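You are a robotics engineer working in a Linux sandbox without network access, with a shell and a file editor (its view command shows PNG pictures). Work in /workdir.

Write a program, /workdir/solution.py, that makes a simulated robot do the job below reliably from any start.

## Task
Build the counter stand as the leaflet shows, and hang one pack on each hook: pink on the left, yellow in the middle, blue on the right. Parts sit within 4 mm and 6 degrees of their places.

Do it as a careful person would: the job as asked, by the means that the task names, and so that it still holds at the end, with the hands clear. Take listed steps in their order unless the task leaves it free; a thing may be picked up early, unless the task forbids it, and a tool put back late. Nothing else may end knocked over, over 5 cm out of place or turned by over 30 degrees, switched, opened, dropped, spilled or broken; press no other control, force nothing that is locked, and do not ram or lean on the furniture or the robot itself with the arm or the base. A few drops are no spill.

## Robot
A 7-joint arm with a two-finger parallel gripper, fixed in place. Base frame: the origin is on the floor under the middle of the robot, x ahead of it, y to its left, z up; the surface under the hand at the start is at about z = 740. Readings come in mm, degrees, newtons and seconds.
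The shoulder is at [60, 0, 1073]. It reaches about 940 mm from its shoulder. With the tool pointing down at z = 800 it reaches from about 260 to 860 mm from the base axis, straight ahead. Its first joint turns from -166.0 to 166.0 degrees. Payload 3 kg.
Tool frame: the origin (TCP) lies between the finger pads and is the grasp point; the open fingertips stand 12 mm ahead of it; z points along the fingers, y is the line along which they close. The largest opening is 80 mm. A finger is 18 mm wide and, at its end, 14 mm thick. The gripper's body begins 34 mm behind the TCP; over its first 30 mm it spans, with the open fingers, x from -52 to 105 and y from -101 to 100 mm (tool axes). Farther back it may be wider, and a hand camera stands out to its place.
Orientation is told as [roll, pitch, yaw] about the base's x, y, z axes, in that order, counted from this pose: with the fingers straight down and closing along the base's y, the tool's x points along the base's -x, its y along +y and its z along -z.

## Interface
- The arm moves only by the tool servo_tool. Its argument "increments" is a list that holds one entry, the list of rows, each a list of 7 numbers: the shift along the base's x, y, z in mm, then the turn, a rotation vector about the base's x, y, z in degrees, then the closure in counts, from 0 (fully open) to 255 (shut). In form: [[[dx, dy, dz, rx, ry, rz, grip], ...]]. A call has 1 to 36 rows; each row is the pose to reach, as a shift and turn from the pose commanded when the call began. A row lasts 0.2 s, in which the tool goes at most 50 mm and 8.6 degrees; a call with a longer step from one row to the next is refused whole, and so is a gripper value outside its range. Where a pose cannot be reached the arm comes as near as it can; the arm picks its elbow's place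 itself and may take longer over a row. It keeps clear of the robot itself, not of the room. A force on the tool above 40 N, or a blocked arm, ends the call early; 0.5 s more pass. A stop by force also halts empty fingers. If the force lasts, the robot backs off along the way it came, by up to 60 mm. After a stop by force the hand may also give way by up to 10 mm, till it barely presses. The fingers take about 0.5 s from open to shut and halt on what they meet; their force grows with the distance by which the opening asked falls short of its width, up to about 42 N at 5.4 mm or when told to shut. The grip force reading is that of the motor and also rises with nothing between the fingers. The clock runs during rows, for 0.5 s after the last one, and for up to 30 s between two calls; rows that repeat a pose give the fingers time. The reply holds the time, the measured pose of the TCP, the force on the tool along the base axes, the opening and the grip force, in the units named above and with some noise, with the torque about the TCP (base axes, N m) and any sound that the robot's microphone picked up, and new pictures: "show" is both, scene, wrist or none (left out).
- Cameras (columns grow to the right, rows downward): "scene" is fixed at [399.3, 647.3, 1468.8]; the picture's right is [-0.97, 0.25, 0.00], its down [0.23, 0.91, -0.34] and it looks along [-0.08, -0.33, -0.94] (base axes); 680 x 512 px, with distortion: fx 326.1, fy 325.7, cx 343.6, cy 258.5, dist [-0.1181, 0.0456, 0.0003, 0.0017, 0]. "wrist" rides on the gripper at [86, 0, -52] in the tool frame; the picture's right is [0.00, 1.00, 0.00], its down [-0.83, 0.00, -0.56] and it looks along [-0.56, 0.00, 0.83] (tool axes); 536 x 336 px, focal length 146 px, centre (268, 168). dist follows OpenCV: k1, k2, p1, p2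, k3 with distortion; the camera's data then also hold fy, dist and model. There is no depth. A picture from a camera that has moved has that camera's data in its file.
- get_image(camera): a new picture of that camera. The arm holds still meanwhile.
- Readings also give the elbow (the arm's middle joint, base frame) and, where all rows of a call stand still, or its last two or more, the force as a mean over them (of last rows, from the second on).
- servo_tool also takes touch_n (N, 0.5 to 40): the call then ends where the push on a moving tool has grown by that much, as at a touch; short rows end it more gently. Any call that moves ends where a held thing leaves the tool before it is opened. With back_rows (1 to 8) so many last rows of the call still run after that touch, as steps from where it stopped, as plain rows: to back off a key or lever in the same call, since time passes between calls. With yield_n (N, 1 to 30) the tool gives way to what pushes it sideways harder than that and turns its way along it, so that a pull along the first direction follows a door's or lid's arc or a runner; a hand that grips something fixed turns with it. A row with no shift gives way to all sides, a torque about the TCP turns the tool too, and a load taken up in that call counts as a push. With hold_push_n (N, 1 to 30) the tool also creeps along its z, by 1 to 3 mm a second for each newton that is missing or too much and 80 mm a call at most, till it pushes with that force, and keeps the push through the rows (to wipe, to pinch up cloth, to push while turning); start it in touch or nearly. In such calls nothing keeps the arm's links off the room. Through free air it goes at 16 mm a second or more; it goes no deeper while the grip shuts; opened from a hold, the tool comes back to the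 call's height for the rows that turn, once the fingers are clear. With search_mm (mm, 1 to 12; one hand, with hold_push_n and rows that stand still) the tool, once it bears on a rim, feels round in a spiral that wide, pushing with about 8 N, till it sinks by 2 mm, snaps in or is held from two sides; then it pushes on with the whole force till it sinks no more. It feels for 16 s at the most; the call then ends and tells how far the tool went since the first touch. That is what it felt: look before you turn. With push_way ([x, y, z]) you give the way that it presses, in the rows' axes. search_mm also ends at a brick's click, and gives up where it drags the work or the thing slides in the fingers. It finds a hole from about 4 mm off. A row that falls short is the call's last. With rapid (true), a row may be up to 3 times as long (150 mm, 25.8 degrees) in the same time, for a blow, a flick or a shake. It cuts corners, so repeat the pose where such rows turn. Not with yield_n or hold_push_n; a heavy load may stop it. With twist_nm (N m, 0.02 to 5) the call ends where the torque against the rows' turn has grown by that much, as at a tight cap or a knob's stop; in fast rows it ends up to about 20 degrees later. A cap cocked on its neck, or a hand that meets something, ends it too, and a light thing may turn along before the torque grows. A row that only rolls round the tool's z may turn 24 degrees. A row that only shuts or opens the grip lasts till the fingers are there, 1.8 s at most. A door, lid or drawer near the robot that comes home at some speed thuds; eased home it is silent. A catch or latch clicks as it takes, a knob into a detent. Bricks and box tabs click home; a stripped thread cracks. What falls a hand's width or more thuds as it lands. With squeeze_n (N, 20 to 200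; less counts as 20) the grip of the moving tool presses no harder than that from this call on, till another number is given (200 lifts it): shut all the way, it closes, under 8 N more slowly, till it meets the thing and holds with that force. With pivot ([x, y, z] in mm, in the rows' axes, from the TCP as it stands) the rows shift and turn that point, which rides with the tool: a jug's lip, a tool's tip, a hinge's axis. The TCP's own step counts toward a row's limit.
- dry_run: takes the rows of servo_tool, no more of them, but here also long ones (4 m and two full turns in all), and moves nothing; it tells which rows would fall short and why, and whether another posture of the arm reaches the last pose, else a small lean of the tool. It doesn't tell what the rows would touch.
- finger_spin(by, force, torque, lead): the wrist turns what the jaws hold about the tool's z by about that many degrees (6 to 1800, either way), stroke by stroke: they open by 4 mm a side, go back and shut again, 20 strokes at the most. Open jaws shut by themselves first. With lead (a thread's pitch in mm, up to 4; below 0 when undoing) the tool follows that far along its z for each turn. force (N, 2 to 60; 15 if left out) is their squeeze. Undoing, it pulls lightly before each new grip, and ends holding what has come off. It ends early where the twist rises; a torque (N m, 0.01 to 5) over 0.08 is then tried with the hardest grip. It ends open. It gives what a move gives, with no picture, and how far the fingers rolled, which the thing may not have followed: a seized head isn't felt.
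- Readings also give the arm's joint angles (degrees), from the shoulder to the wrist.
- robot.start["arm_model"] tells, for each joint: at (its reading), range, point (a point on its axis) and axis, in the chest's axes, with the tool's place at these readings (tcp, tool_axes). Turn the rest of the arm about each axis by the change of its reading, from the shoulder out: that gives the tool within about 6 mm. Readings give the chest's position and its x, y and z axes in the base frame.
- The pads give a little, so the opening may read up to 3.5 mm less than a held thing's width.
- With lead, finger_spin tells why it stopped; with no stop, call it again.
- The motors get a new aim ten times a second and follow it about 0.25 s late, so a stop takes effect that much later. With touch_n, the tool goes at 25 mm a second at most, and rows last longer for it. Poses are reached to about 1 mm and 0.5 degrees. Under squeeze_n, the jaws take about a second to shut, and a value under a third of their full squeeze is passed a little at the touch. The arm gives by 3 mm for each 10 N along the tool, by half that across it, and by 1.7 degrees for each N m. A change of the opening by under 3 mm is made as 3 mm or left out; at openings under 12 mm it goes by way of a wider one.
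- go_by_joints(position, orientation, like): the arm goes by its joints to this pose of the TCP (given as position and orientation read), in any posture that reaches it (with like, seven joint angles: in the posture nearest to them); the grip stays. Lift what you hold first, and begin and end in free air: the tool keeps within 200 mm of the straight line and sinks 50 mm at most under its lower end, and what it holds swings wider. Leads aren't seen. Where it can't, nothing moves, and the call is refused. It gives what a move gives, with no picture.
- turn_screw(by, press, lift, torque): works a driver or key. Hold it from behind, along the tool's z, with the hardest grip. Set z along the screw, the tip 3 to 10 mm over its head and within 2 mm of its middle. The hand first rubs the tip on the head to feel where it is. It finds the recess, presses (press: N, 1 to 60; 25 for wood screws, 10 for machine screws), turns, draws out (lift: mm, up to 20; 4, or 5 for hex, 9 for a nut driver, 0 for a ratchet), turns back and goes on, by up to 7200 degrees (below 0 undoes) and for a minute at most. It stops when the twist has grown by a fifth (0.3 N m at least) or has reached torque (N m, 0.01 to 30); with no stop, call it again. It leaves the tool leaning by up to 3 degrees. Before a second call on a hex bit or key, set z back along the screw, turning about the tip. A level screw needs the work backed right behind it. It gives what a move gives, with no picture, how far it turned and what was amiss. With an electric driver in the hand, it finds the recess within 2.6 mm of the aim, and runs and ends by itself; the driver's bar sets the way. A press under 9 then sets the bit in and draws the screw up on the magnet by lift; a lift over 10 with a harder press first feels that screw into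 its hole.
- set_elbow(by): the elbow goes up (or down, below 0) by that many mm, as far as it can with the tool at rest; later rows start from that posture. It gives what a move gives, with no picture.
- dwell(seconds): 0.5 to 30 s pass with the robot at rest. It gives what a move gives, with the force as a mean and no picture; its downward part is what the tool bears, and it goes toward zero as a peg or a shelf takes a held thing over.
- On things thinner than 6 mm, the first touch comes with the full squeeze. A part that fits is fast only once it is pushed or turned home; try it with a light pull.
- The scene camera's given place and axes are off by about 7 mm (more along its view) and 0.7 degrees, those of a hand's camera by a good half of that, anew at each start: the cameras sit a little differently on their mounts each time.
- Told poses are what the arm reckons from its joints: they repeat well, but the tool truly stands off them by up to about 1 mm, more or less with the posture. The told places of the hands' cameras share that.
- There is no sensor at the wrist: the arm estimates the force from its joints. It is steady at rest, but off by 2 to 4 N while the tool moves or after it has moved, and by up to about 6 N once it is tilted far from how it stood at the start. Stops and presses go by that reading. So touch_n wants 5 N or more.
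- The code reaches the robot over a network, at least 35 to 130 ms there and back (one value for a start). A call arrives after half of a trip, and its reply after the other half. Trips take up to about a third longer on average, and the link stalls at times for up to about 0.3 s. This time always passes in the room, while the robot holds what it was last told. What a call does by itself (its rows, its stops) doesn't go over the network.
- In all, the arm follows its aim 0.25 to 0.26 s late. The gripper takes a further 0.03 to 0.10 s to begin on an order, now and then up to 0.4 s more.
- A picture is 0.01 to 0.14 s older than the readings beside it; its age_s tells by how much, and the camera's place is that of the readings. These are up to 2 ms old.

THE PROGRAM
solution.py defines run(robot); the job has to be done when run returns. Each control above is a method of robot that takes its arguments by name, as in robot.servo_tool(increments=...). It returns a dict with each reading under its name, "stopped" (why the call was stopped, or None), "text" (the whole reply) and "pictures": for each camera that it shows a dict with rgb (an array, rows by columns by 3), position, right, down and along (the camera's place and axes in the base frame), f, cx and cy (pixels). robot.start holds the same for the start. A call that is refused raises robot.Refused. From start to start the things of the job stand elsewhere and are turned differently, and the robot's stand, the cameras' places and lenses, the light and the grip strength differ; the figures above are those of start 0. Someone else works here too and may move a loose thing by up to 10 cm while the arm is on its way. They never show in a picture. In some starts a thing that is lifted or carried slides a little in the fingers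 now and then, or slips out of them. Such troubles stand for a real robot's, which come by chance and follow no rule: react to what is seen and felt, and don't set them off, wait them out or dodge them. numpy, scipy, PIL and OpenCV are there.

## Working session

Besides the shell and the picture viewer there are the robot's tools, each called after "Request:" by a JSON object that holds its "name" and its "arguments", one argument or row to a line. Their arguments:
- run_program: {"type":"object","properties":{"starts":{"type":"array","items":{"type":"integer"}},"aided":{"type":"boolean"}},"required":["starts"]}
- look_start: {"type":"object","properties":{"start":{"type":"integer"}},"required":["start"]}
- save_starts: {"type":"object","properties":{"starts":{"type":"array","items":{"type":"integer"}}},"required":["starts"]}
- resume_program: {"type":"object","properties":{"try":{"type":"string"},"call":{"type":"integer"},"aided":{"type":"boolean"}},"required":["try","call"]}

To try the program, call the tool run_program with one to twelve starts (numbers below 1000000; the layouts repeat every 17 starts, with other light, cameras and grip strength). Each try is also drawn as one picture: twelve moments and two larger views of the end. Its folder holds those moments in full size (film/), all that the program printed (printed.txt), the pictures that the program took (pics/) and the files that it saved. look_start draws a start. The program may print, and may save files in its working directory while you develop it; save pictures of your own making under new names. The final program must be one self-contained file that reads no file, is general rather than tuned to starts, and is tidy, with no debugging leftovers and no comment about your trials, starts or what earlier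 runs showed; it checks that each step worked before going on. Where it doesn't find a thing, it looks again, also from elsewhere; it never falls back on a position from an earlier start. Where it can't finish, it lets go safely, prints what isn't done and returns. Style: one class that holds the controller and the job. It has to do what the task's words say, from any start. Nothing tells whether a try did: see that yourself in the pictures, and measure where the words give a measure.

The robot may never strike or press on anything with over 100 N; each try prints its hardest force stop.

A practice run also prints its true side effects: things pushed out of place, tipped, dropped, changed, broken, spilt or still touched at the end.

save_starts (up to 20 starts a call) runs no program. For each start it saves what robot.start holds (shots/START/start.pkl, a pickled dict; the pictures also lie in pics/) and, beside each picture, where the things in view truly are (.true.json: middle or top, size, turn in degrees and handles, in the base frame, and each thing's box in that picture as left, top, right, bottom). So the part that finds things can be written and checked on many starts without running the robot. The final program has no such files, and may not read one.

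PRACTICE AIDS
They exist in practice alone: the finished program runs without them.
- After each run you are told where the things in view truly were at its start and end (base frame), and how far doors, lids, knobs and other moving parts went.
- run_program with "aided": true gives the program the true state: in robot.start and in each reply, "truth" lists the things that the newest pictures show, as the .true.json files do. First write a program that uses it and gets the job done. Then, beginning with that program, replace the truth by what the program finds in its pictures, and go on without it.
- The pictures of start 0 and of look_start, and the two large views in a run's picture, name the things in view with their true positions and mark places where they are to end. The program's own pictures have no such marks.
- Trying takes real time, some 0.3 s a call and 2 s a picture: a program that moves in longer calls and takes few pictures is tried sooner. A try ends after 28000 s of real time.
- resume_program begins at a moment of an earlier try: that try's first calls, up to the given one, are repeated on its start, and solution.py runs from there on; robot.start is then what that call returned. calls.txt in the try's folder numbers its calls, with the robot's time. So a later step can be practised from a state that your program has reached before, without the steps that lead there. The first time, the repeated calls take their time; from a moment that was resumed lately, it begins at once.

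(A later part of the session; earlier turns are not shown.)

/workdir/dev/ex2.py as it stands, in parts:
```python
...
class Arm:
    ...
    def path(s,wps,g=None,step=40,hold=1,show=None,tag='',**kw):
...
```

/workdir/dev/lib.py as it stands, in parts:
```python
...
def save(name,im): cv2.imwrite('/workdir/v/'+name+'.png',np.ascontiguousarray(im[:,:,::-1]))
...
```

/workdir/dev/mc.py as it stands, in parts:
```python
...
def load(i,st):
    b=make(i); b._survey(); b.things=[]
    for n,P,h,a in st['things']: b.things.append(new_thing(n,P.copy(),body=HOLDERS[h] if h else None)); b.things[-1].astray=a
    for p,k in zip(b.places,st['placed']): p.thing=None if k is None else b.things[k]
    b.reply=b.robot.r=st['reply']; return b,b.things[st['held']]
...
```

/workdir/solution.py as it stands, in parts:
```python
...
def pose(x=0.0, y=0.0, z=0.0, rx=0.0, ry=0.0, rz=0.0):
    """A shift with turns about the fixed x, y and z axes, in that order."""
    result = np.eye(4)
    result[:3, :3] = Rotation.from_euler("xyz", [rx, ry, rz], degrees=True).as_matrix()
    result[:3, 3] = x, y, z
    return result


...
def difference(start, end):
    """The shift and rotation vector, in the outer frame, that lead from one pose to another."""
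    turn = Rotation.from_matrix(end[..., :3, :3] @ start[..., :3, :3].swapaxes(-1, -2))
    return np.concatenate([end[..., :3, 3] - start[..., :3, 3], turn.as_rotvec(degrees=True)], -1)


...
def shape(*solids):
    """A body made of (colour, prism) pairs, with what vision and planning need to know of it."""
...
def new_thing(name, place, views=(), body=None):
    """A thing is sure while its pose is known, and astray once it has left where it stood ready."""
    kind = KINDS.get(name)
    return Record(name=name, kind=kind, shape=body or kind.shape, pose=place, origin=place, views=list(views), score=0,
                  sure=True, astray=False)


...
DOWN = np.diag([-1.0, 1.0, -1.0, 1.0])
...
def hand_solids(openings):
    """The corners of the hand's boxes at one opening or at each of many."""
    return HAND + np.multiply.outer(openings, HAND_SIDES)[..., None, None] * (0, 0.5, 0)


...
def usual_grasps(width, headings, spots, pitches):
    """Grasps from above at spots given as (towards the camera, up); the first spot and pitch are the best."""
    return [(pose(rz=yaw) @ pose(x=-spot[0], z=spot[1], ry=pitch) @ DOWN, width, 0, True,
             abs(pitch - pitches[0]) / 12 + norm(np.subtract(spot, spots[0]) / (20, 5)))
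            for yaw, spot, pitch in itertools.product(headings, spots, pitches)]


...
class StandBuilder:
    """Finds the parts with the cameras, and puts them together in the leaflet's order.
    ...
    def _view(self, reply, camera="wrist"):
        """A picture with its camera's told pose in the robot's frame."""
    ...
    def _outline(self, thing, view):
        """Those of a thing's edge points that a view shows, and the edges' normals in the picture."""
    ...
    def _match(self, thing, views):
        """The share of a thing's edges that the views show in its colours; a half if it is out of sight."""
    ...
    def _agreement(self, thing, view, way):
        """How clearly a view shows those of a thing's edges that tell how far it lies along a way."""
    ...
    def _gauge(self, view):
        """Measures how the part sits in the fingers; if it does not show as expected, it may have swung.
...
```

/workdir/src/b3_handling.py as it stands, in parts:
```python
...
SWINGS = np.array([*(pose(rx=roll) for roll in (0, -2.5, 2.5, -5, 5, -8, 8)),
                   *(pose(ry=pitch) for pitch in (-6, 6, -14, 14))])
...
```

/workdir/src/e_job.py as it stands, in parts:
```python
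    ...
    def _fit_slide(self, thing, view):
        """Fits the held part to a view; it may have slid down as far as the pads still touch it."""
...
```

View /tmp/m1018.png

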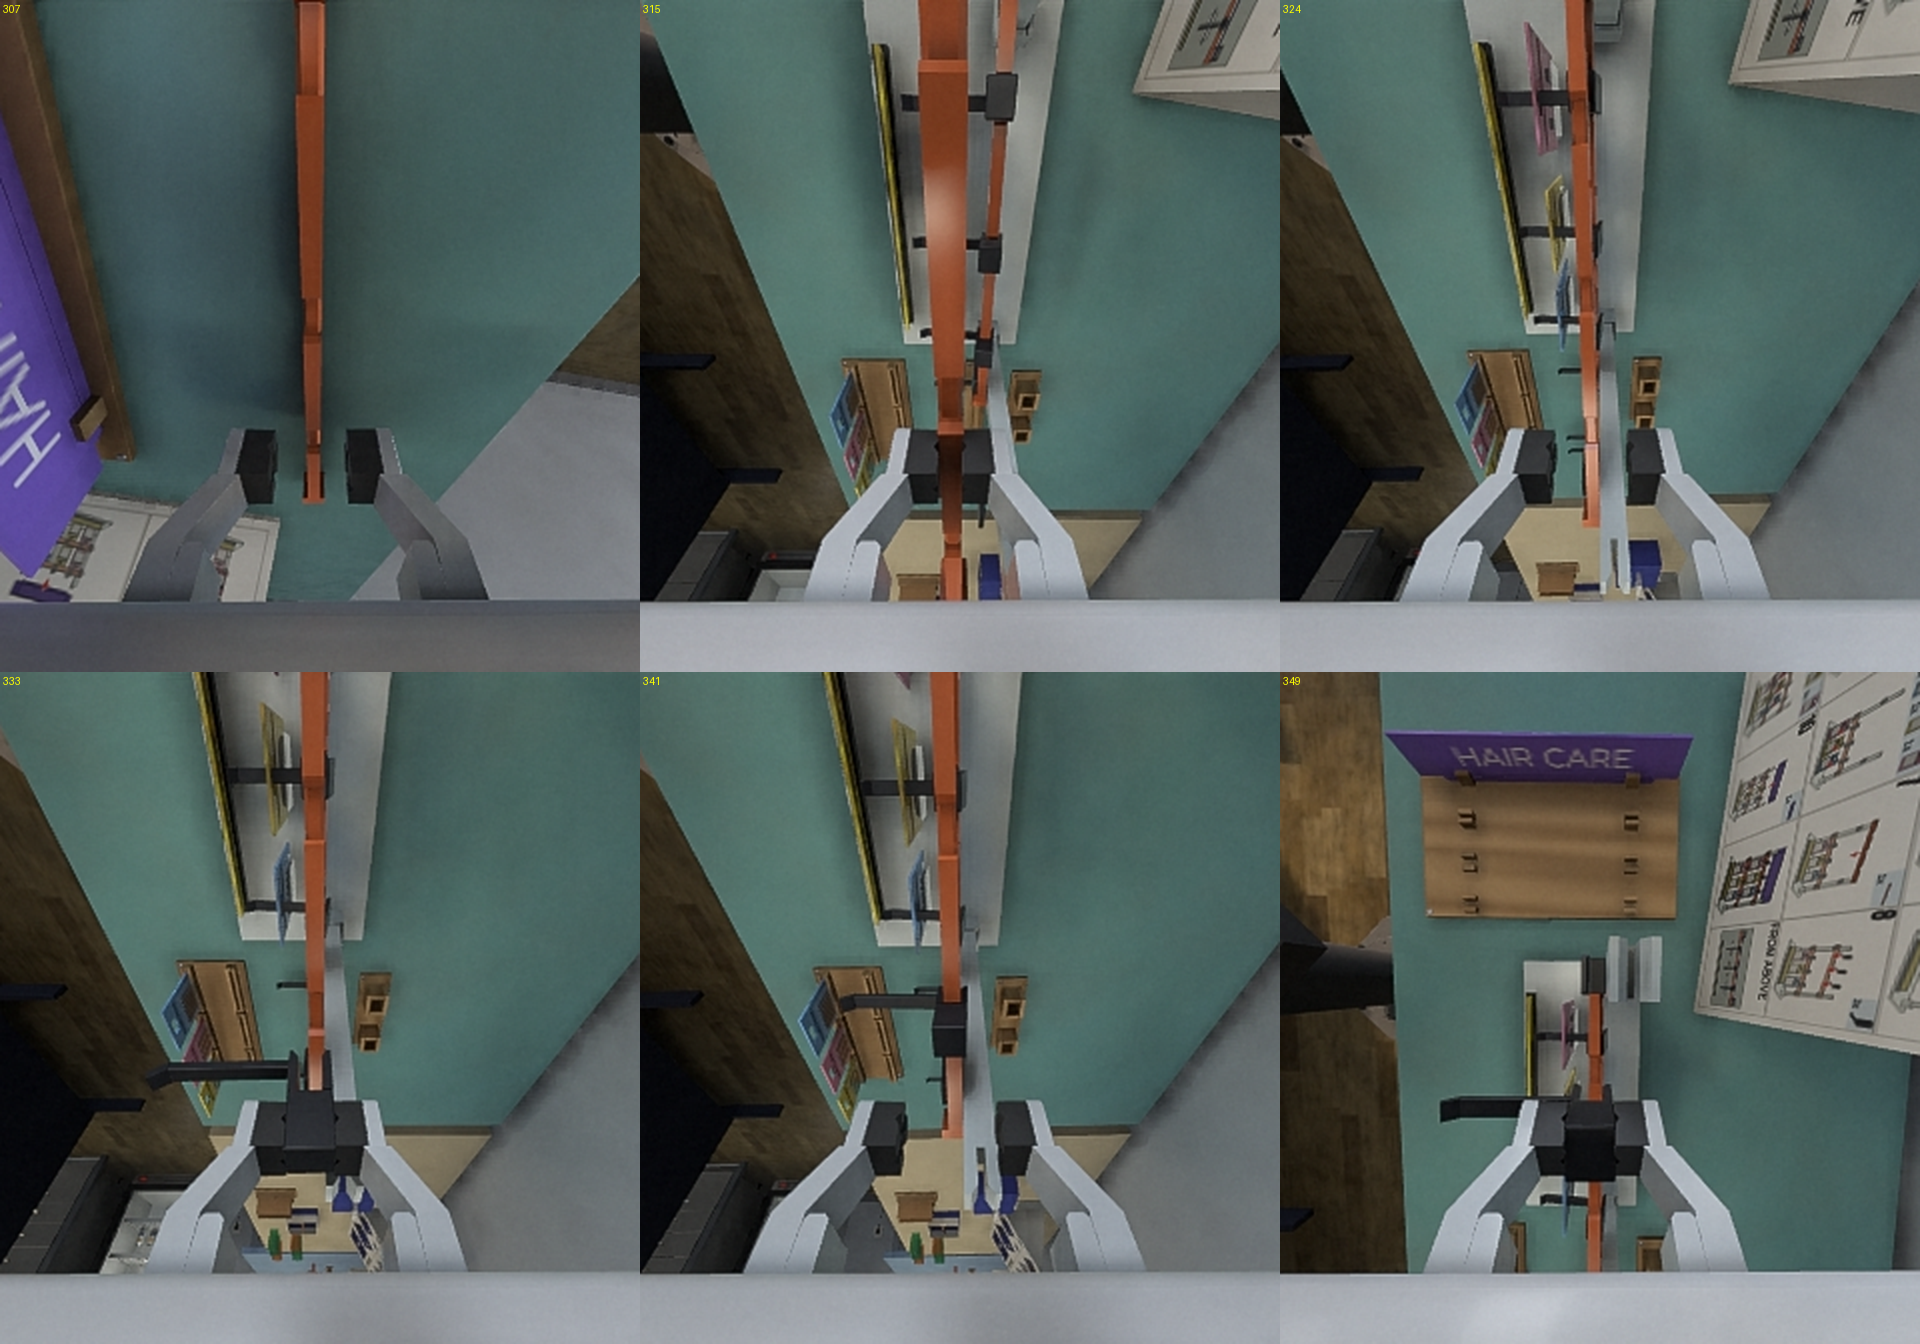

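```bash
cd /workdir; sed -n '248,305p;386,450p;578,606p;636,712p;974,1070p;1227,1266p;1426,1494p;1706,1775p' solution.py
```

```text
    return turned(thing, from_twist(roll * np.eye(6)[3 + axis]))


QUARTER_TURNS = from_twist(np.pad(Rotation.create_group("O").as_rotvec(degrees=True), ((0, 0), (3, 0))))

SIDES = (1, -1)

# The stand's measures.
POST_Y = 140.0
SOCKET_FLOOR = 14.3
CRADLE_FLOORS = (91.5, 213.5)
CRADLE_X = -12.3
SLOT_FLOOR = 264.3
POST_LENGTH = 284.5
CHANNEL_X = -99.0
CHANNEL_FLOOR = 16.0
NOTCHES = {"pink": 85.0, "yellow": 0.0, "blue": -85.0}
BAR_HEIGHT = 22.0
NOTCH_FLOOR = 17.0
HOOK_DROOP = -2.0
ARM_TOP = -14.2
PACK_X = -34.0
HOLE = (72.0, 84.3)
HEADER_TAB = 8.0


def base_shape():
    solids = [("white", box(-109.8, 39.3, -164.5, 164.5, 2.3, 12.6))]
    for s in SIDES:
        solids.append(("dark", wall(CHANNEL_X + 5.8 * s, CHANNEL_X + 2 * s, 12.6, 24.2, 1, 1, -124.7, 124.7)))
        solids.append(("dark", box(CHANNEL_X - 2, CHANNEL_X + 2, 121.8 * s, 124.7 * s, 12.6, 24.2)))
        for y in (POST_Y, -POST_Y):
            solids.append(("white", wall(12.2 * s, 8.2 * s, 12.6, 47.2, 1.5, 1, y - 14.2, y + 14.2)))
            solids.append(("white", wall(y + 14.2 * s, y + 10.2 * s, 12.6, 47.2, 1.5, 0, -8.2, 8.2)))
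    return shape(*solids)


def upright_shape():
    solids = [("white", box(-8, 8, -10, 10, 0, SLOT_FLOOR))]
    solids += [("white", wall(8 * s, 2 * s, SLOT_FLOOR, POST_LENGTH, 2.9, 1, -10, 10)) for s in SIDES]
    for z in CRADLE_FLOORS:
        solids.append(("dark", box(-20.5, -8, -10, 10, z - 7, z)))
        solids.append(("dark", wall(-20.5, -16.5, z, z + 16.5, 1.6, 1, -10, 10)))
    return shape(*solids)


def bar_shape():
    profile = [(-4, 0), (4, 0), (4, 14.8), (2.6, NOTCH_FLOOR), (-2.6, NOTCH_FLOOR), (-4, 14.8)]
    solids = [prism(profile, 1, -150.7, 150.7)]
    for s in SIDES:
        solids.append(box(-7.9, 7.9, 150.7 * s, 157 * s, 0, BAR_HEIGHT))
        solids.append(wall(150.7 * s, 94.5 * s, 1, BAR_HEIGHT, 1.9, 0, -4, 4))
        land = [(9.5, 1), (75.5, 1), (75.5, 19), (73.6, BAR_HEIGHT), (11.4, BAR_HEIGHT), (9.5, 19)]
        solids.append(prism(np.array(land) * (s, 1), 0, -4, 4))
    return shape(*[("orange", solid) for solid in solids])


def hook_shape():
HOLDERS = {"upright": block(-13, 13, -15, 15, -8, 29), "hook": block(-4, 4, -20, 20, -40, 0),
           **dict.fromkeys(NOTCHES, block(-6, 6, -38, 38, -8, 12))}


def new_thing(name, place, views=(), body=None):
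    """A thing is sure while its pose is known, and astray once it has left where it stood ready."""
    kind = KINDS.get(name)
    return Record(name=name, kind=kind, shape=body or kind.shape, pose=place, origin=place, views=list(views), score=0,
                  sure=True, astray=False)


# The tool with its fingers straight down and its camera towards -x.
DOWN = np.diag([-1.0, 1.0, -1.0, 1.0])

# The shut hand in the tool's frame: its body, its fingers and what stands out above them.
FINGER = [box(-9, 9, 0, 15, -6, 12), box(-10, 10, 3, 21, -14, -6), box(-10.5, 10.5, 7, 26, -34, -14)]
HAND = np.array([box(-21, 21, -101, 101, -62, -34), *(solid * (1, s, 1) for s in SIDES for solid in FINGER),
                 box(-31, 31, -101, 101, -105, -55), box(-52, -28, -16, 16, -92, -45), box(72, 105, -15, 15, -80, -42),
                 box(28, 72, -15, 15, -100, -60), box(-25, 25, -100, 105, -145, -105)])
HAND_SIDES = np.array([0, 1, 1, 1, -1, -1, -1, 0, 0, 0, 0, 0])
HAND_HALVES = np.ptp(HAND, axis=1) / 2

# Balls that cover the arm: sideways, lengthways and radius on the forearm, from the wrist; and
# outwards, along the tool and radius on the wrist.
FOREARM = np.array([(55, 0, 55), (80, 0, 50), (90, -55, 40), (85, -95, 36), (70, -135, 38), (45, -180, 48),
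                    (0, -220, 60), (0, -300, 60), (0, -380, 62)])
WRIST = np.array([(0, 0, 52), (44, 0, 50), (88, -35, 48), (88, 10, 48), (88, 55, 47), (88, 85, 45)])
TRUNK = block(-200, 110, -110, 110, -900, 100)
SCENE_CAMERA = block(-45, 45, -45, 45, -25, 300)

# The joints keep off a stretched elbow, a straight wrist and an elbow swung far out.
EASY_LOW = (-180, -180, -100, 36, -180, 0, -360)
EASY_HIGH = (180, 180, 100, 180, 180, 180, 360)
EASE_PER_DEGREE = np.array([1, 1, 0.5, 0.7, 1, 0.8, 1])

# A gap that is wide enough, the height of the holders' plates, and that of all that may lie unseen.
ROOMY = 20.0
PLATES = 8.0
CLUTTER = 42.0


def fingertips(tools, widths):
    """Where the two fingers end as they come down on a part of some width."""
    return transform(tools, np.multiply.outer(widths / 2 + 10, lattice(0, SIDES, 0)) + (0, 0, 12))


def hand_solids(openings):
    """The corners of the hand's boxes at one opening or at each of many."""
    return HAND + np.multiply.outer(openings, HAND_SIDES)[..., None, None] * (0, 0.5, 0)


# A grasp: the tool's pose in the part's frame, the part's width there, how much deeper the fingers
# feel for the surface under a thin part, whether the part cannot swivel in it, and how little it is liked.
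GRASP = np.dtype([("pose", float, (4, 4)), ("width", float), ("sink", float), ("firm", bool), ("cost", float)])


def usual_grasps(width, headings, spots, pitches):
    """Grasps from above at spots given as (towards the camera, up); the first spot and pitch are the best."""
    return [(pose(rz=yaw) @ pose(x=-spot[0], z=spot[1], ry=pitch) @ DOWN, width, 0, True,
             abs(pitch - pitches[0]) / 12 + norm(np.subtract(spot, spots[0]) / (20, 5)))
            for yaw, spot, pitch in itertools.product(headings, spots, pitches)]


def blister_grasps():
    """Grasps on a pack's blister, with the fingertips just off the card."""


COUNTS = {"leaflet": 1, "header": 1, "strip": 1, "bar": 2, "upright": 2, "pink": 2, "yellow": 2, "blue": 2, "hook": 6}
SPREADS = {"base": (8, 8, 0, 0, 0, 3), "leaflet": (8, 8, 4, 0, 0, 3), "bar": (4, 8, 5, 1.5, 0, 3),
           "strip": (4, 8, 4, 0.5, 3, 3), "header": (4, 8, 4, 0.5, 2, 3)}
PACK_SPREAD = (8, 3, 1, 3, 3, 5)

# How far off a part may seem and count as seated, a pack as hanging on its hook, and as hanging square.
SEATED = (5, 4.5, 3.5, 6, 11, 6)
HANGING = (24, 7, 4.5, 12, 12, 25)
SQUARE = (3, 3, 4.5, 4, 12, 4)

# The sideways force at which a part counts as jammed on its way into a place, and the upward one of a seat.
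JAMMING = 10.0
BEARING = 3.0

CLEAR_SCORE = 0.65
FAIR_SCORE = 0.38
LEAST_MATCH = 0.22
TRIES = 24
MOVES = 130
PATIENCE = 3600.0

TABLE_HEIGHT = 740.0
TABLE = np.array([(-300, 330), (-560, 640)])
MAP_CELL = 10
PARKING = (-200, 0)
SEARCH_SPOTS = [(-100, 300), (-100, 0), (-130, -300), (120, -300), (120, 0), (0, 500), (-50, -480)]

    """

    def __init__(self, robot):
        self.robot, self.reply = robot, robot.start
        model, chest = self.reply["arm_model"], np.array(self.reply["chest position"])
        tool = pose(*(chest + model["tcp"]))
        tool[:3, :3] = Rotation.from_matrix(np.transpose(model["tool_axes"])).as_matrix()
        low, high = np.transpose(model["range"])
        self.arm = Record(zero=np.array(model["at"]), points=chest + model["point"], tool=tool,
                          axes=model["axis"] / norm(model["axis"], axis=1, keepdims=True),
                          low=np.maximum(low, EASY_LOW), high=np.minimum(high, EASY_HIGH))
        self.scene_camera = self.reply["pictures"]["scene"]["position"]
        self.frame = pose(z=TABLE_HEIGHT)
        self.mount, self.eye = None, np.eye(4)
        self.white, self.table_tint, self.hand_rim = np.ones(3, np.float32), np.full(3, 9.0), 31
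        self.room = np.zeros(np.ptp(TABLE, axis=1) // MAP_CELL)
        self.margin = np.ones_like(self.room)
        self.random = np.random.default_rng(0)
        self.things, self.places = [], self._places()
        self.snags, self.bumps, self.dragged, self.ways_in = [], [], [], []
        self.opening, self.held, self.held_width, self.grip = 80.0, None, 0.0, np.eye(4)
        self.hand = None
        self.mishap, self.inspected = None, False

    # ------------------------------------------------------------------ pictures

    def _view(self, reply, camera="wrist"):
        """A picture with its camera's told pose in the robot's frame."""
        picture = reply["pictures"][camera]
        told = np.eye(4)
        axes = np.column_stack([picture[name] for name in ("right", "down", "along")])
        told[:3, :3] = Rotation.from_matrix(axes).as_matrix()
        told[:3, 3] = picture["position"]
        tool = self._tool_in_robot(self.reply)
        if camera == "wrist":
            self.mount = inv(tool) @ told if self.mount is None else self.mount
            told = tool @ self.mount
        view = Record(rgb=np.asarray(picture["rgb"]), told=told, on_hand=camera == "wrist", colours=None,
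                      focal=np.array([picture["f"], picture.get("fy", picture["f"])]),
                      centre=np.array([picture["cx"], picture["cy"]]) - 0.5, dist=picture.get("dist"),
                      tool=tool, opening=self.reply["opening"])
        self._aim(view)
        return view

    def _aim(self, view):
        """Sets a view's pose in the stand's frame and blanks what the hand covers in it."""
        view.pose = inv(self.frame) @ view.told @ (self.eye if view.on_hand else np.eye(4))
        view.blank = np.zeros(view.rgb.shape[:2], np.uint8)
        if view.on_hand:
            tool = inv(self.frame) @ view.tool
            for corners in hand_solids(view.opening)[:7]:
                self._paint(view.blank, view, transform(tool, corners))
            view.blank = cv2.dilate(view.blank, np.ones((self.hand_rim, self.hand_rim), np.uint8))

    @staticmethod
    def _project(view, points):
        """The pixels of points, and whether they fall into the picture."""
        local = (points - view.pose[:3, 3]) @ view.pose[:3, :3]
        flat = local[..., :2] / np.maximum(local[..., 2:], 1)
        seen = local[..., 2] > 12
        if view.dist is not None:
            k1, k2, p1, p2, k3 = view.dist
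            x, y = flat[..., 0], flat[..., 1]
            r2 = x * x + y * y
            gain = 1 + r2 * (k1 + r2 * (k2 + r2 * k3))
            flat = np.stack([x * gain + 2 * p1 * x * y + p2 * (r2 + 2 * x * x),
                             y * gain + 2 * p2 * x * y + p1 * (r2 + 2 * y * y)], -1)
            seen &= r2 < 3
        pixels = flat * view.focal + view.centre
        height, width = view.rgb.shape[:2]
        u, v = pixels[..., 0], pixels[..., 1]
        return pixels, seen & (u > 2) & (u < width - 3) & (v > 2) & (v < height - 3)

    def _paint(self, mask, view, corners, value=1):
        if ((corners - view.pose[:3, 3]) @ view.pose[:3, 2]).min() > 5:
            pixels = np.clip(self._project(view, corners)[0], -5000, 5000)
            cv2.fillConvexPoly(mask, cv2.convexHull(np.round(pixels).astype(np.int32)), value)
    # ------------------------------------------------------------------ edges

    def _outline(self, thing, view):
        """Those of a thing's edge points that a view shows, and the edges' normals in the picture."""
        points = transform(thing.pose, thing.shape.points)
        pixels, seen = self._project(view, points)
        ahead = self._project(view, points + 0.5 * thing.shape.ways @ thing.pose[:3, :3].T)[0] - pixels
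        index = np.flatnonzero(seen & (norm(ahead, axis=1) > 0.08))
        if thing is not self.held:
            index = index[view.blank[pixels[index, 1].astype(int), pixels[index, 0].astype(int)] == 0]
        for body in (thing, *([self.hand] if thing is self.held else self._others(thing))):
            index = index[~hidden(points[index], view.pose[:3, 3], body)]
        normals = ahead[index, ::-1] * (-1, 1) / norm(ahead[index], axis=1, keepdims=True)
        return index, pixels[index], normals

    @staticmethod
    def _edges(view, pixels, normals, reach):
        """How far along each normal the nearest clear edge lies, and how strong it is."""
        offsets = np.arange(-reach - 1.5, reach + 1.51, 0.5)
        image, profile = view.rgb.astype(np.float32), 0
        for side in (-1, 0, 1):
            line = pixels[:, None] + offsets[:, None] * normals[:, None] + side * normals[:, None, ::-1] * (-1, 1)
            profile = profile + cv2.remap(image, line.astype(np.float32), None, cv2.INTER_CUBIC,
                                          borderMode=cv2.BORDER_REPLICATE) / 3
        slope = norm(profile[:, 2:] - profile[:, :-2], axis=2)
        before, at, after, offsets = slope[:, :-2], slope[:, 1:-1], slope[:, 2:], offsets[2:-2]
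        merit = ((at >= before) & (at > after) & (at > 4)) * np.sqrt(at) * np.exp(-(offsets / reach) ** 2)
        peak = np.arange(len(merit)), merit.argmax(1)
        before, at, after = before[peak], at[peak], after[peak]
        fine = np.clip(0.5 * (before - after) / (before - 2 * at + after - 1e-9), -1, 1)
        return offsets[peak[1]] + 0.5 * fine, at * (merit[peak] > 0)

    def _match(self, thing, views):
        """The share of a thing's edges that the views show in its colours; a half if it is out of sight."""
        hits = {colour: [0.5] * 6 for colour in thing.shape.colours}
        for view in views:
            index, pixels, normals = self._outline(thing, view)
            if len(index):
                offsets, strengths = self._edges(view, pixels, normals, 1.5)
                spots, met = tuple(np.round(pixels[:, ::-1]).astype(int).T), (np.abs(offsets) < 0.9) & (strengths > 0)
                for colour in hits:
                    own = cv2.dilate(self._colours(view)[colour], np.ones((5, 5), np.uint8))[spots]
                    hits[colour].extend((own * met)[thing.shape.shades[index] == colour])
        return np.mean([np.mean(values) for values in hits.values()])

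    def _agreement(self, thing, view, way):
        """How clearly a view shows those of a thing's edges that tell how far it lies along a way."""
        index, pixels, normals = self._outline(thing, view)
        if not len(index):
            return 0
        flow = self._project(view, transform(thing.pose, thing.shape.points[index]) + way)[0] - pixels
        weights = np.minimum(np.abs((flow * normals).sum(1)), 1.5)
        weights[thing.shape.shades[index] == "clear"] *= 0.3
        offsets, strengths = self._edges(view, pixels, normals, 2.5)
        return np.average(np.minimum(strengths / 60, 1) * np.exp(-(offsets / 1.3) ** 2), weights=weights + 1e-9)

    def _fit(self, thing, views, pivot, spread, reaches=(3, 2, 1.5, 1.5), calibrate=False):
        """Moves a thing's pose onto the edges in the views.

        The spread says how far the thing may be off in the pivot's frame.  To calibrate is to
        correct the place of the hand's camera along with it.
        """
        start, eye, state = inv(pivot) @ thing.pose, self.eye, np.zeros(12)
        stiffness = np.r_[spread, [8, 8, 8, 1, 1, 1] if calibrate else np.full(6, 1e-3)] ** -2.0
        for reach in reaches:
            rows, misses, weights = [], [], []
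            for view in views:
                index, pixels, normals = self._outline(thing, view)
                if not len(index):
                    continue
                offsets, strengths = self._edges(view, pixels, normals, reach)
                points = transform(thing.pose, thing.shape.points[index])
                local = transform(inv(view.pose), points)
                pull = normals * view.focal / local[:, 2:]
                pull = np.c_[pull, -(pull * local[:, :2]).sum(1) / local[:, 2]]
                push = pull @ view.pose[:3, :3].T @ pivot[:3, :3]
                lever = transform(inv(pivot), points) - state[:3]
                rows.append(np.c_[push, np.radians(np.cross(lever, push)), -pull, -np.radians(np.cross(local, pull))])
                misses.append(offsets)
                weights.append(np.minimum(strengths / 25, 1))
            if not rows:
                return
            rows, misses, weights = map(np.concatenate, (rows, misses, weights))
            step = np.zeros(12)
            for _ in range(8):
                trust = weights / (1 + (4 * (misses - rows @ step) / reach) ** 2)
                step = np.linalg.solve(rows.T @ (rows * trust[:, None]) + np.diag(stiffness),
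                                       rows.T @ (trust * misses) - stiffness * state)
            state += step
            thing.pose = pivot @ from_twist(state[:6]) @ start
            if calibrate:
                self.eye = eye @ from_twist(state[6:])
                for view in views:
                    self._aim(view)

    # ------------------------------------------------------------------ the arm's model

    def _tool_in_robot(reply):
        return pose(*reply["position"], *reply["orientation"]) @ DOWN

    @property
    def tool(self):
        return inv(self.frame) @ self._tool_in_robot(self.reply)

    def _servo(self, poses, **options):
        """Sends one call's rows, and keeps track of what is held."""
        steps = difference(self._tool_in_robot(self.reply), self.frame @ poses)
        closure = round(255 * (1 - self.opening / 80))
        self.reply = self.robot.servo_tool(increments=[[[*step, closure] for step in steps.tolist()]], **options)
        if self.held:
            self.held.pose = self.tool @ self.grip
            if self.reply["opening"] < 0.36 * self.held_width or "left the tool" in (self.reply["stopped"] or ""):
                lost, self.held = self.held, None
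                lost.pose[2, 3] -= transform(lost.pose, lost.shape.corners)[:, 2].min()
                lost.sure = False
                raise RuntimeError(f"the {lost.name} slipped out of the fingers")

    def _run(self, corners, stride, **options):
        """Moves the tool through poses, and tells whether it came to the last one unhindered."""
        rows = interpolate([self.tool, *corners], stride, 7.5, pause=True)
        rows = np.concatenate([rows[1:], rows[-1:]])
        while len(rows):
            too_far = norm(difference(self.tool, rows[:36])[:, 3:], axis=1) > 165
            count = too_far.argmax() if too_far.any() else len(too_far)
            self._servo(rows[:count], **options)
            if self.reply["stopped"] or norm(self.tool[:3, 3] - rows[count - 1, :3, 3]) > 5:
                return False
            rows = rows[count:]
        return True

    def _feel(self, goal, stride=5):
        """Moves slowly, stops at a touch, and tells whether the tool got there or nearly."""
        return self._run([goal], stride, touch_n=8) or norm(self.tool[:3, 3] - goal[:3, 3]) < 2.5

    def _set_opening(self, opening, **options):
        self.opening = opening
        self._servo(np.array([self.tool] * 3), **options)
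    def _doubt(self, thing):
        """Marks a part as one that has to be found anew."""
        thing.sure = False
        for place in self.places:
            if place.thing is thing:
                place.thing = None

    def _measure(self, thing, views, spread, pivot=None, earlier=()):
        """Measures a part anew, doubts it if the views don't show it there, and tells whether they do."""
        before = thing.pose
        self._fit(thing, [*earlier, *views], middle_of(thing) if pivot is None else pivot, spread, (5, 3, 2, 1.5, 1.5))
        thing.views = [*earlier, *views]
        if self._match(thing, views) < LEAST_MATCH:
            thing.pose = before
            self._doubt(thing)
        return thing.sure

    def _sightings(self, thing):
        """Seeks a part where it was last and then all over the table; yields what a close look finds."""
        last, tried = middle_of(thing)[:3, 3], []
        likely = [thing.origin, *(self._goal(place) for place in self._open() if place.name == thing.name)]
        spots = [(*spot, thing.shape.middle[2]) for spot in (last[:2], *SEARCH_SPOTS)]
        for spot in [last] * int(last[2] > spots[0][2] + 40) + spots:
            views = self._look_at(spot, 300 + thing.shape.size[2] / 4, 3)
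            guesses = self._find_fallen(thing.name, views, thing.pose, likely)[:2]
            while guesses:
                guess = guesses.pop(0)
                middle = middle_of(guess)[:3, 3]
                if guess.score < 0.25 or any(norm(middle - point) < 20 for point in tried):
                    continue
                tried.append(middle)
                thing.pose = guess.pose
                views = self._look_at(middle, 150 + thing.shape.size.max() / 6, 4)
                for found in self._find_fallen(thing.name, views, guess.pose, likely)[:1]:
                    if norm(middle_of(found)[:3, 3] - tried, axis=1).min() < 35:
                        yield found
                    elif found.score > FAIR_SCORE:
                        guesses.insert(0, found)

    def _locate(self, thing):
        """Replaces a doubted part by its first clear sighting, or else by the best one if that is fair."""
        best = None
        for found in self._sightings(thing):
            best = found if not best or found.score > best.score else best
            if best.score > CLEAR_SCORE:
                break
        self.things = [other for other in self.things if other is not thing]
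        if best and best.score > FAIR_SCORE:
            best.astray = True
            self.things.append(best)

    def _take_stock(self):
        """Frees the hand, finds parts in doubt, checks all after a mishap, and sees which places are filled."""
        if self.held:
            self._unload()
        for thing in [thing for thing in self.things if not thing.sure]:
            self._locate(thing)
        if self.mishap:
            views = self._overview() + self._look_from(FRONT_VIEWS)
            for thing in self._others():
                if thing.name in HANDLING and self._match(thing, views) < LEAST_MATCH:
                    self._doubt(thing)
            self.mishap = None
            return self._take_stock()
        for place in self._open():
            place.thing = next((thing for thing in self._loose(place.name) if self._sits(thing, place)), None)

    # ------------------------------------------------------------------ choosing a move

    def _bring(self, goal):
        if not self._travel(goal):
            raise RuntimeError("there is no free way")

    def _grasp(self, move):
        """Looks at a part from just above, and grips it."""
        thing, grasp = move.thing, move.grasp
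        thing.origin = thing.pose = thing.pose @ pose(rz=move.flip)
        rolled = grasp.pose @ pose(rx=move.roll)
        self.snags.append((thing.pose @ rolled, grasp.width))
        self.opening = opening_for(thing, grasp.width, move.roll)
        self._bring(thing.pose @ rolled @ BACK)
        spread = (3, 3, 3, 2, 2, 2) if thing.astray else (3, 3, 1, 0.5, 1, 2)
        if not self._measure(thing, [self._photo()], spread, earlier=thing.views):
            self.snags.pop()
            raise RuntimeError(f"the {thing.name} is no longer where it was")
        tool = thing.pose @ rolled
        if not (self._feel(tool @ pose(z=-40)) and self._feel(tool, 3)):
            self.bumps.append(self.snags[-1])
            self._abandon(thing, f"the fingers met something on their way to the {thing.name}")
        if grasp.sink:
            self._feel(tool @ pose(z=grasp.sink), 1)
            self._run([self.tool @ pose(z=-0.4)], 1)
        self._set_opening(0, squeeze_n=20 if grasp.width > 30 else 200)
        if not max(0.4 * grasp.width, 0.95 * grasp.width - 3.5) < self.reply["opening"] < grasp.width + 2:
            self._set_opening(opening_for(thing, grasp.width, move.roll))
            self._abandon(thing, f"the fingers missed the {thing.name}")
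        off = difference(np.eye(4), inv(self.tool) @ tool)
        self.held, self.held_width = thing, grasp.width
        self.grip = from_twist(off * (1, 0, 1, 0, 1, 0)) @ inv(grasp.pose)

    def _take(self, move):
        """Grips a part and lifts it."""
        self._grasp(move)
        tool, snags, self.snags = self.tool, self.snags, []
        if not self._run([LIFT @ tool], 8, touch_n=25):
            self.snags = snags
            self._run([tool], 4, touch_n=12)
            self._release()
            self._doubt(move.thing)
            raise RuntimeError(f"the {move.thing.name} did not come free")

    def _drag(self, move):
        """Drags a part with the shut fingers: they push it from behind, or they press on it."""
        thing, self.opening = move.thing, 0
        self.dragged.append(middle_of(thing)[:3, 3] + move.shift)
        self._bring(move.tool @ BACK)
        self._doubt(thing)
        arrived = self._feel(move.tool @ pose(z=-15))
        if arrived and move.run_up:
            if not self._run([move.tool], 1.5, touch_n=8):
                self._run([self.tool @ pose(z=-1.5)], 2)
            self._feel(pose(*move.shift * (1 + move.run_up / norm(move.shift))) @ self.tool, 4)
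        elif arrived and not self._feel(pose(z=-10) @ move.tool, 1):
            self._run([pose(*move.shift) @ self.tool], 5, hold_push_n=6, push_way=[0, 0, -1], touch_n=18)
        thing.pose = pose(*(self.tool - move.tool)[:2, 3]) @ thing.pose
        self._feel(self.tool @ BACK, 8)

    def _abandon(self, thing, reason):
        self._feel(self.tool @ BACK)
        self._doubt(thing)
        raise RuntimeError(reason)

    def _release(self):
        """Opens the fingers and draws them back."""
        thing, self.held = self.held, None
        self._set_opening(opening_for(thing, self.held_width))
        self._feel(self.tool @ BACK, 8)

    def _between_pads(self, thing, poses, edge):
```

```bash
cd /workdir; cat > /tmp/g1018.py <<'E'
import sys,json,glob,pickle,numpy as np,cv2
sys.path.insert(0,'/workdir')
import solution as S
from solution import *
from PIL import Image
from scipy.spatial.transform import Rotation
st=pickle.load(open(sorted(glob.glob('/workdir/shots/*/start.pkl'))[0],'rb'))
class R: start=st; Refused=Exception
b=StandBuilder(R)
d='/workdir/runs/037_start1018/pics/'
def told(j):
    T=np.eye(4); T[:3,:3]=Rotation.from_matrix(np.column_stack([j[n] for n in('right','down','along')])).as_matrix(); T[:3,3]=j['position']; return T
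j0=json.load(open(d+'000_wrist.json'))
print(j0)
M=np.eye(4); M[:3,:3]=Rotation.from_matrix(np.column_stack([[0,1,0],[-.83,0,-.56],[-.56,0,.83]])).as_matrix(); M[:3,3]=(86,0,-52)
def view(n,op):
    j=json.load(open(d+n+'_wrist.json')); j['rgb']=np.array(Image.open(d+n+'_wrist.png').convert('RGB'))
    tool=told(j)@inv(M)
    o=Rotation.from_matrix((tool@inv(DOWN))[:3,:3]).as_euler('xyz',degrees=True)
    b.reply=dict(position=tool[:3,3],orientation=o,opening=op,pictures={'wrist':j}); print(n,tool[:3,3].round(1),o.round(1))
    return b._view(b.reply)
def draw(v,t):
    im=cv2.resize(v.rgb,None,fx=2,fy=2,interpolation=cv2.INTER_CUBIC)
    _,px,_=b._outline(t,v)
    for p in px: cv2.circle(im,tuple(np.round(p*2+.5).astype(int).tolist()),1,(0,255,255),-1)
    return im[:,376:696]
ims=[]
view('307',24)
v=view('315',7)
for spot in ((22,18),(22,24.5)):
    g=usual_grasps(8,(90,),[spot],(0,))[0][0]
    t=new_thing('bar',b.tool@inv(g)); b.held=t; b.held_width=8; b.grip=inv(g)
    b.hand = Record(pose=b.tool, shape=shape(*[("clear", s) for s in hand_solids(8.2)[:7]]))
    ims.append(draw(v,t))
    b._gauge(v)
    print(spot, difference(inv(g),b.grip).round(1), b._match(t,[v]), t.pose[:3,3].round(1))
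    ims.append(draw(v,t))
    way=np.array([0,0,-1.]); p0=b.tool@inv(g)
    ms=[]
    for s in range(-1,20):
        t.pose=pose(z=-s)@p0; ms.append(round(float(b._agreement(t,v,way)),2))
    print(ms)
view('324',24)
Image.fromarray(np.hstack(ims)).save('/tmp/m1018.png')
E
python3 /tmp/g1018.py
```

```text
{'position': [123.9, 377.2, 1172.0], 'right': [0.0016, 1.0, 0.0001], 'down': [0.8285, -0.0014, 0.5599], 'along': [0.5599, -0.0008, -0.8285], 'f': 146.5, 'cx': 268.0, 'cy': 168.0, 'age_s': 0.113}
307 [204.9 706.7 816.2] [ 0.2 -0.6 57. ]
315 [ 579.9  340.8 1020.2] [ -0.1  -0.1 -44.8]
(22, 18) [-0.2 -1.7  0.2 -0.   0.8  1.1] 0.42591291141510007 [594.4 323.8 262. ]
[0.15, 0.2, 0.16, 0.11, 0.06, 0.13, 0.17, 0.09, 0.09, 0.08, 0.09, 0.1, 0.09, 0.06, 0.08, 0.12, 0.08, 0.06, 0.11, 0.17, 0.14]
(22, 24.5) [ 7.9 -2.1  4.3  0.3 13.9  1.3] 0.5264038826835652 [588.4 329.2 251.5]
[0.11, 0.09, 0.08, 0.09, 0.08, 0.11, 0.07, 0.06, 0.11, 0.11, 0.06, 0.07, 0.15, 0.16, 0.12, 0.12, 0.16, 0.14, 0.09, 0.11, 0.15]
324 [ 600.   358.1 1038.9] [  0.6  -0.7 -46. ]
```

View /tmp/m1018.png

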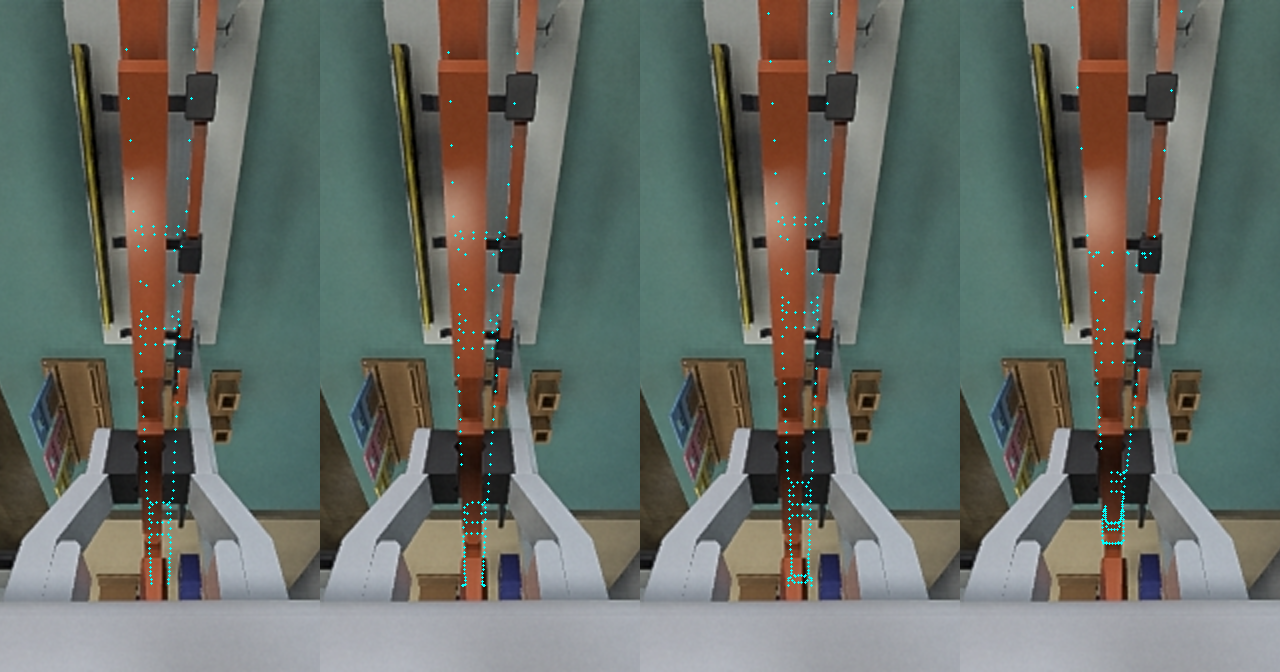

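```bash
cd /workdir; sed -i 's/((22,18),(22,24.5))/((-22,18),(-22,24.5),(0,15))/' /tmp/g1018.py; python3 /tmp/g1018.py
```

```text
{'position': [123.9, 377.2, 1172.0], 'right': [0.0016, 1.0, 0.0001], 'down': [0.8285, -0.0014, 0.5599], 'along': [0.5599, -0.0008, -0.8285], 'f': 146.5, 'cx': 268.0, 'cy': 168.0, 'age_s': 0.113}
307 [204.9 706.7 816.2] [ 0.2 -0.6 57. ]
315 [ 579.9  340.8 1020.2] [ -0.1  -0.1 -44.8]
(-22, 18) [ 1.4 -1.2 -2.9  0.   5.5  0.8] 0.5932596629818544 [562.4 356.4 265.1]
[0.15, 0.09, 0.07, 0.11, 0.18, 0.15, 0.15, 0.18, 0.24, 0.16, 0.21, 0.28, 0.19, 0.21, 0.17, 0.12, 0.09, 0.11, 0.15, 0.13, 0.17]
(-22, 24.5) [-0.3 -0.8  3.4  0.2 -0.7  0.9] 0.3907938671092059 [563.8 355.4 252.3]
[0.17, 0.21, 0.21, 0.15, 0.27, 0.23, 0.19, 0.2, 0.14, 0.11, 0.08, 0.14, 0.13, 0.14, 0.18, 0.13, 0.09, 0.1, 0.13, 0.14, 0.17]
(0, 15) [ 0.1 -1.2 12.7 -0.1  0.4  1. ] 0.42571732601741463 [578.9 339.9 252.5]
[0.18, 0.1, 0.1, 0.06, 0.12, 0.08, 0.07, 0.07, 0.06, 0.07, 0.15, 0.12, 0.08, 0.16, 0.22, 0.21, 0.13, 0.13, 0.2, 0.17, 0.16]
324 [ 600.   358.1 1038.9] [  0.6  -0.7 -46. ]
```

View /tmp/m1018.png

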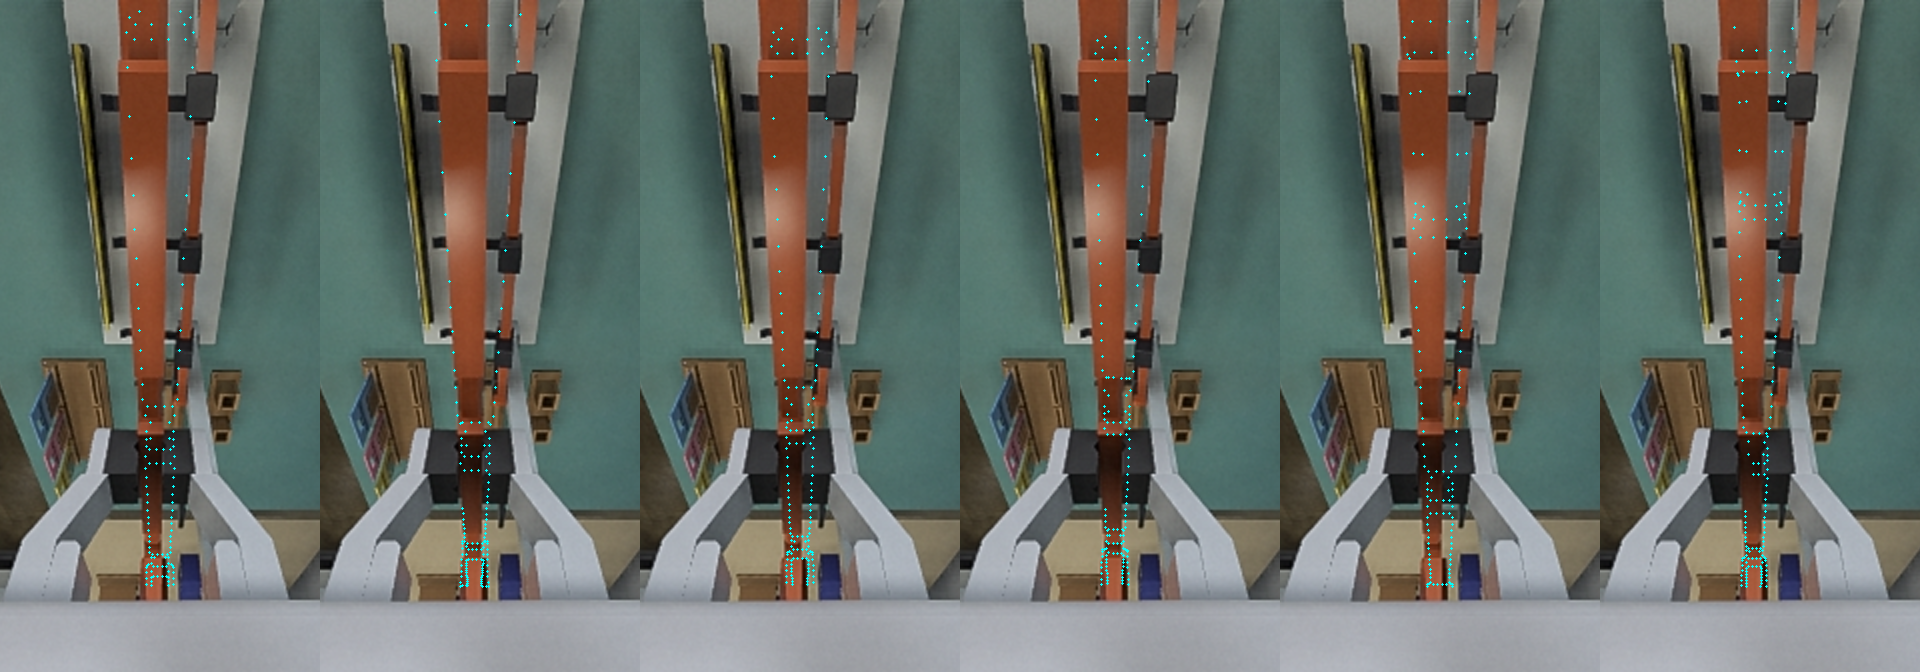

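```bash
cd /workdir; python3 - <<'E'
s=open('/tmp/g1018.py').read()
s=s[:s.index('ims=[]')]+'''
ims=[]
for ex,ry in ((2.0,0),(1.0,0.6),(0.,1.2),(3,-0.5)):
  b.eye=pose(x=ex,ry=ry)
  v=view('315',7)
  g=usual_grasps(8,(90,),[(-22,24.5)],(0,))[0][0]
  t=new_thing('bar',b.tool@inv(g)); b.held=t; b.held_width=8; b.grip=inv(g)
  b.hand = Record(pose=b.tool, shape=shape(*[("clear", s) for s in hand_solids(8.2)[:7]]))
  for sw in list(SWINGS[[0,7,8,9,10]]):
    t.pose=b.tool@sw@inv(g); b._fit_slide(t,v)
    print('  ',difference(np.eye(4),sw).round(0)[4],difference(inv(g),inv(b.tool)@t.pose).round(1),round(b._match(t,[v]),2))
  b._gauge(v)
  print(ex,ry, difference(inv(g),b.grip).round(1), b._match(t,[v]), t.pose[:3,3].round(1))
  ims.append(draw(v,t))
Image.fromarray(np.hstack(ims)).save('/tmp/m1018.png')
'''
open('/tmp/g1018b.py','w').write(s)
E
python3 /tmp/g1018b.py
```

```text
{'position': [123.9, 377.2, 1172.0], 'right': [0.0016, 1.0, 0.0001], 'down': [0.8285, -0.0014, 0.5599], 'along': [0.5599, -0.0008, -0.8285], 'f': 146.5, 'cx': 268.0, 'cy': 168.0, 'age_s': 0.113}
315 [ 579.9  340.8 1020.2] [ -0.1  -0.1 -44.8]
   0.0 [-0.3 -0.9  3.5  0.1 -0.8  0.3] 0.82
   -6.0 [-3.1 -1.   4.9  0.1 -4.9  0.2] 0.77
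   6.0 [ 2.5 -0.4  1.7  0.2  6.3  0.7] 0.57
   -14.0 [ -5.6  -0.9   5.5   0.  -13.5   0.4] 0.56
   14.0 [ 5.2 -0.9 -4.8  0.2 13.6  0.3] 0.51
2.0 0 [-0.3 -0.9  3.5  0.1 -0.8  0.3] 0.8243142636552934 [563.8 355.4 252.2]
315 [ 579.9  340.8 1020.2] [ -0.1  -0.1 -44.8]
   0.0 [-0.3 -1.   3.5  0.1 -0.8 -0.1] 0.8
   -6.0 [-3.2 -1.   5.   0.1 -4.9 -0.1] 0.77
   6.0 [ 2.6 -0.5  1.7  0.1  6.3  0.3] 0.57
   -14.0 [ -5.6  -1.    5.5   0.  -13.4   0.2] 0.56
   14.0 [ 5.4 -0.3 -5.   0.1 13.7  0.4] 0.44
1.0 0.6 [-0.3 -1.   3.5  0.1 -0.8 -0.1] 0.7955373520685347 [563.7 355.3 252.2]
315 [ 579.9  340.8 1020.2] [ -0.1  -0.1 -44.8]
   0.0 [-0.3 -1.1  3.5  0.1 -0.9 -0.4] 0.82
   -6.0 [-2.  -1.2  4.3  0.1 -4.6 -0.5] 0.82
   6.0 [ 2.4 -0.7  1.8  0.1  6.  -0. ] 0.59
   -14.0 [ -6.1  -1.1   6.2   0.  -13.   -0. ] 0.57
   14.0 [ 5.1 -0.6 -4.7  0.2 13.6  0.4] 0.51
0.0 1.2 [-0.3 -1.1  3.5  0.1 -0.9 -0.4] 0.8220274182937003 [563.7 355.2 252.2]
315 [ 579.9  340.8 1020.2] [ -0.1  -0.1 -44.8]
   0.0 [-0.3 -0.7  3.5  0.1 -0.9  0.5] 0.83
   -6.0 [-3.1 -0.7  4.9  0.1 -4.9  0.4] 0.77
   6.0 [ 2.7 -0.8  1.6  0.1  6.3  0.4] 0.59
   -14.0 [ -5.6  -0.7   5.5   0.  -13.4   0.5] 0.56
   14.0 [ 5.4 -0.9 -5.   0.1 13.6  0.3] 0.56
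3 -0.5 [-0.3 -0.7  3.5  0.1 -0.9  0.5] 0.8298622630536556 [563.9 355.5 252.2]
```

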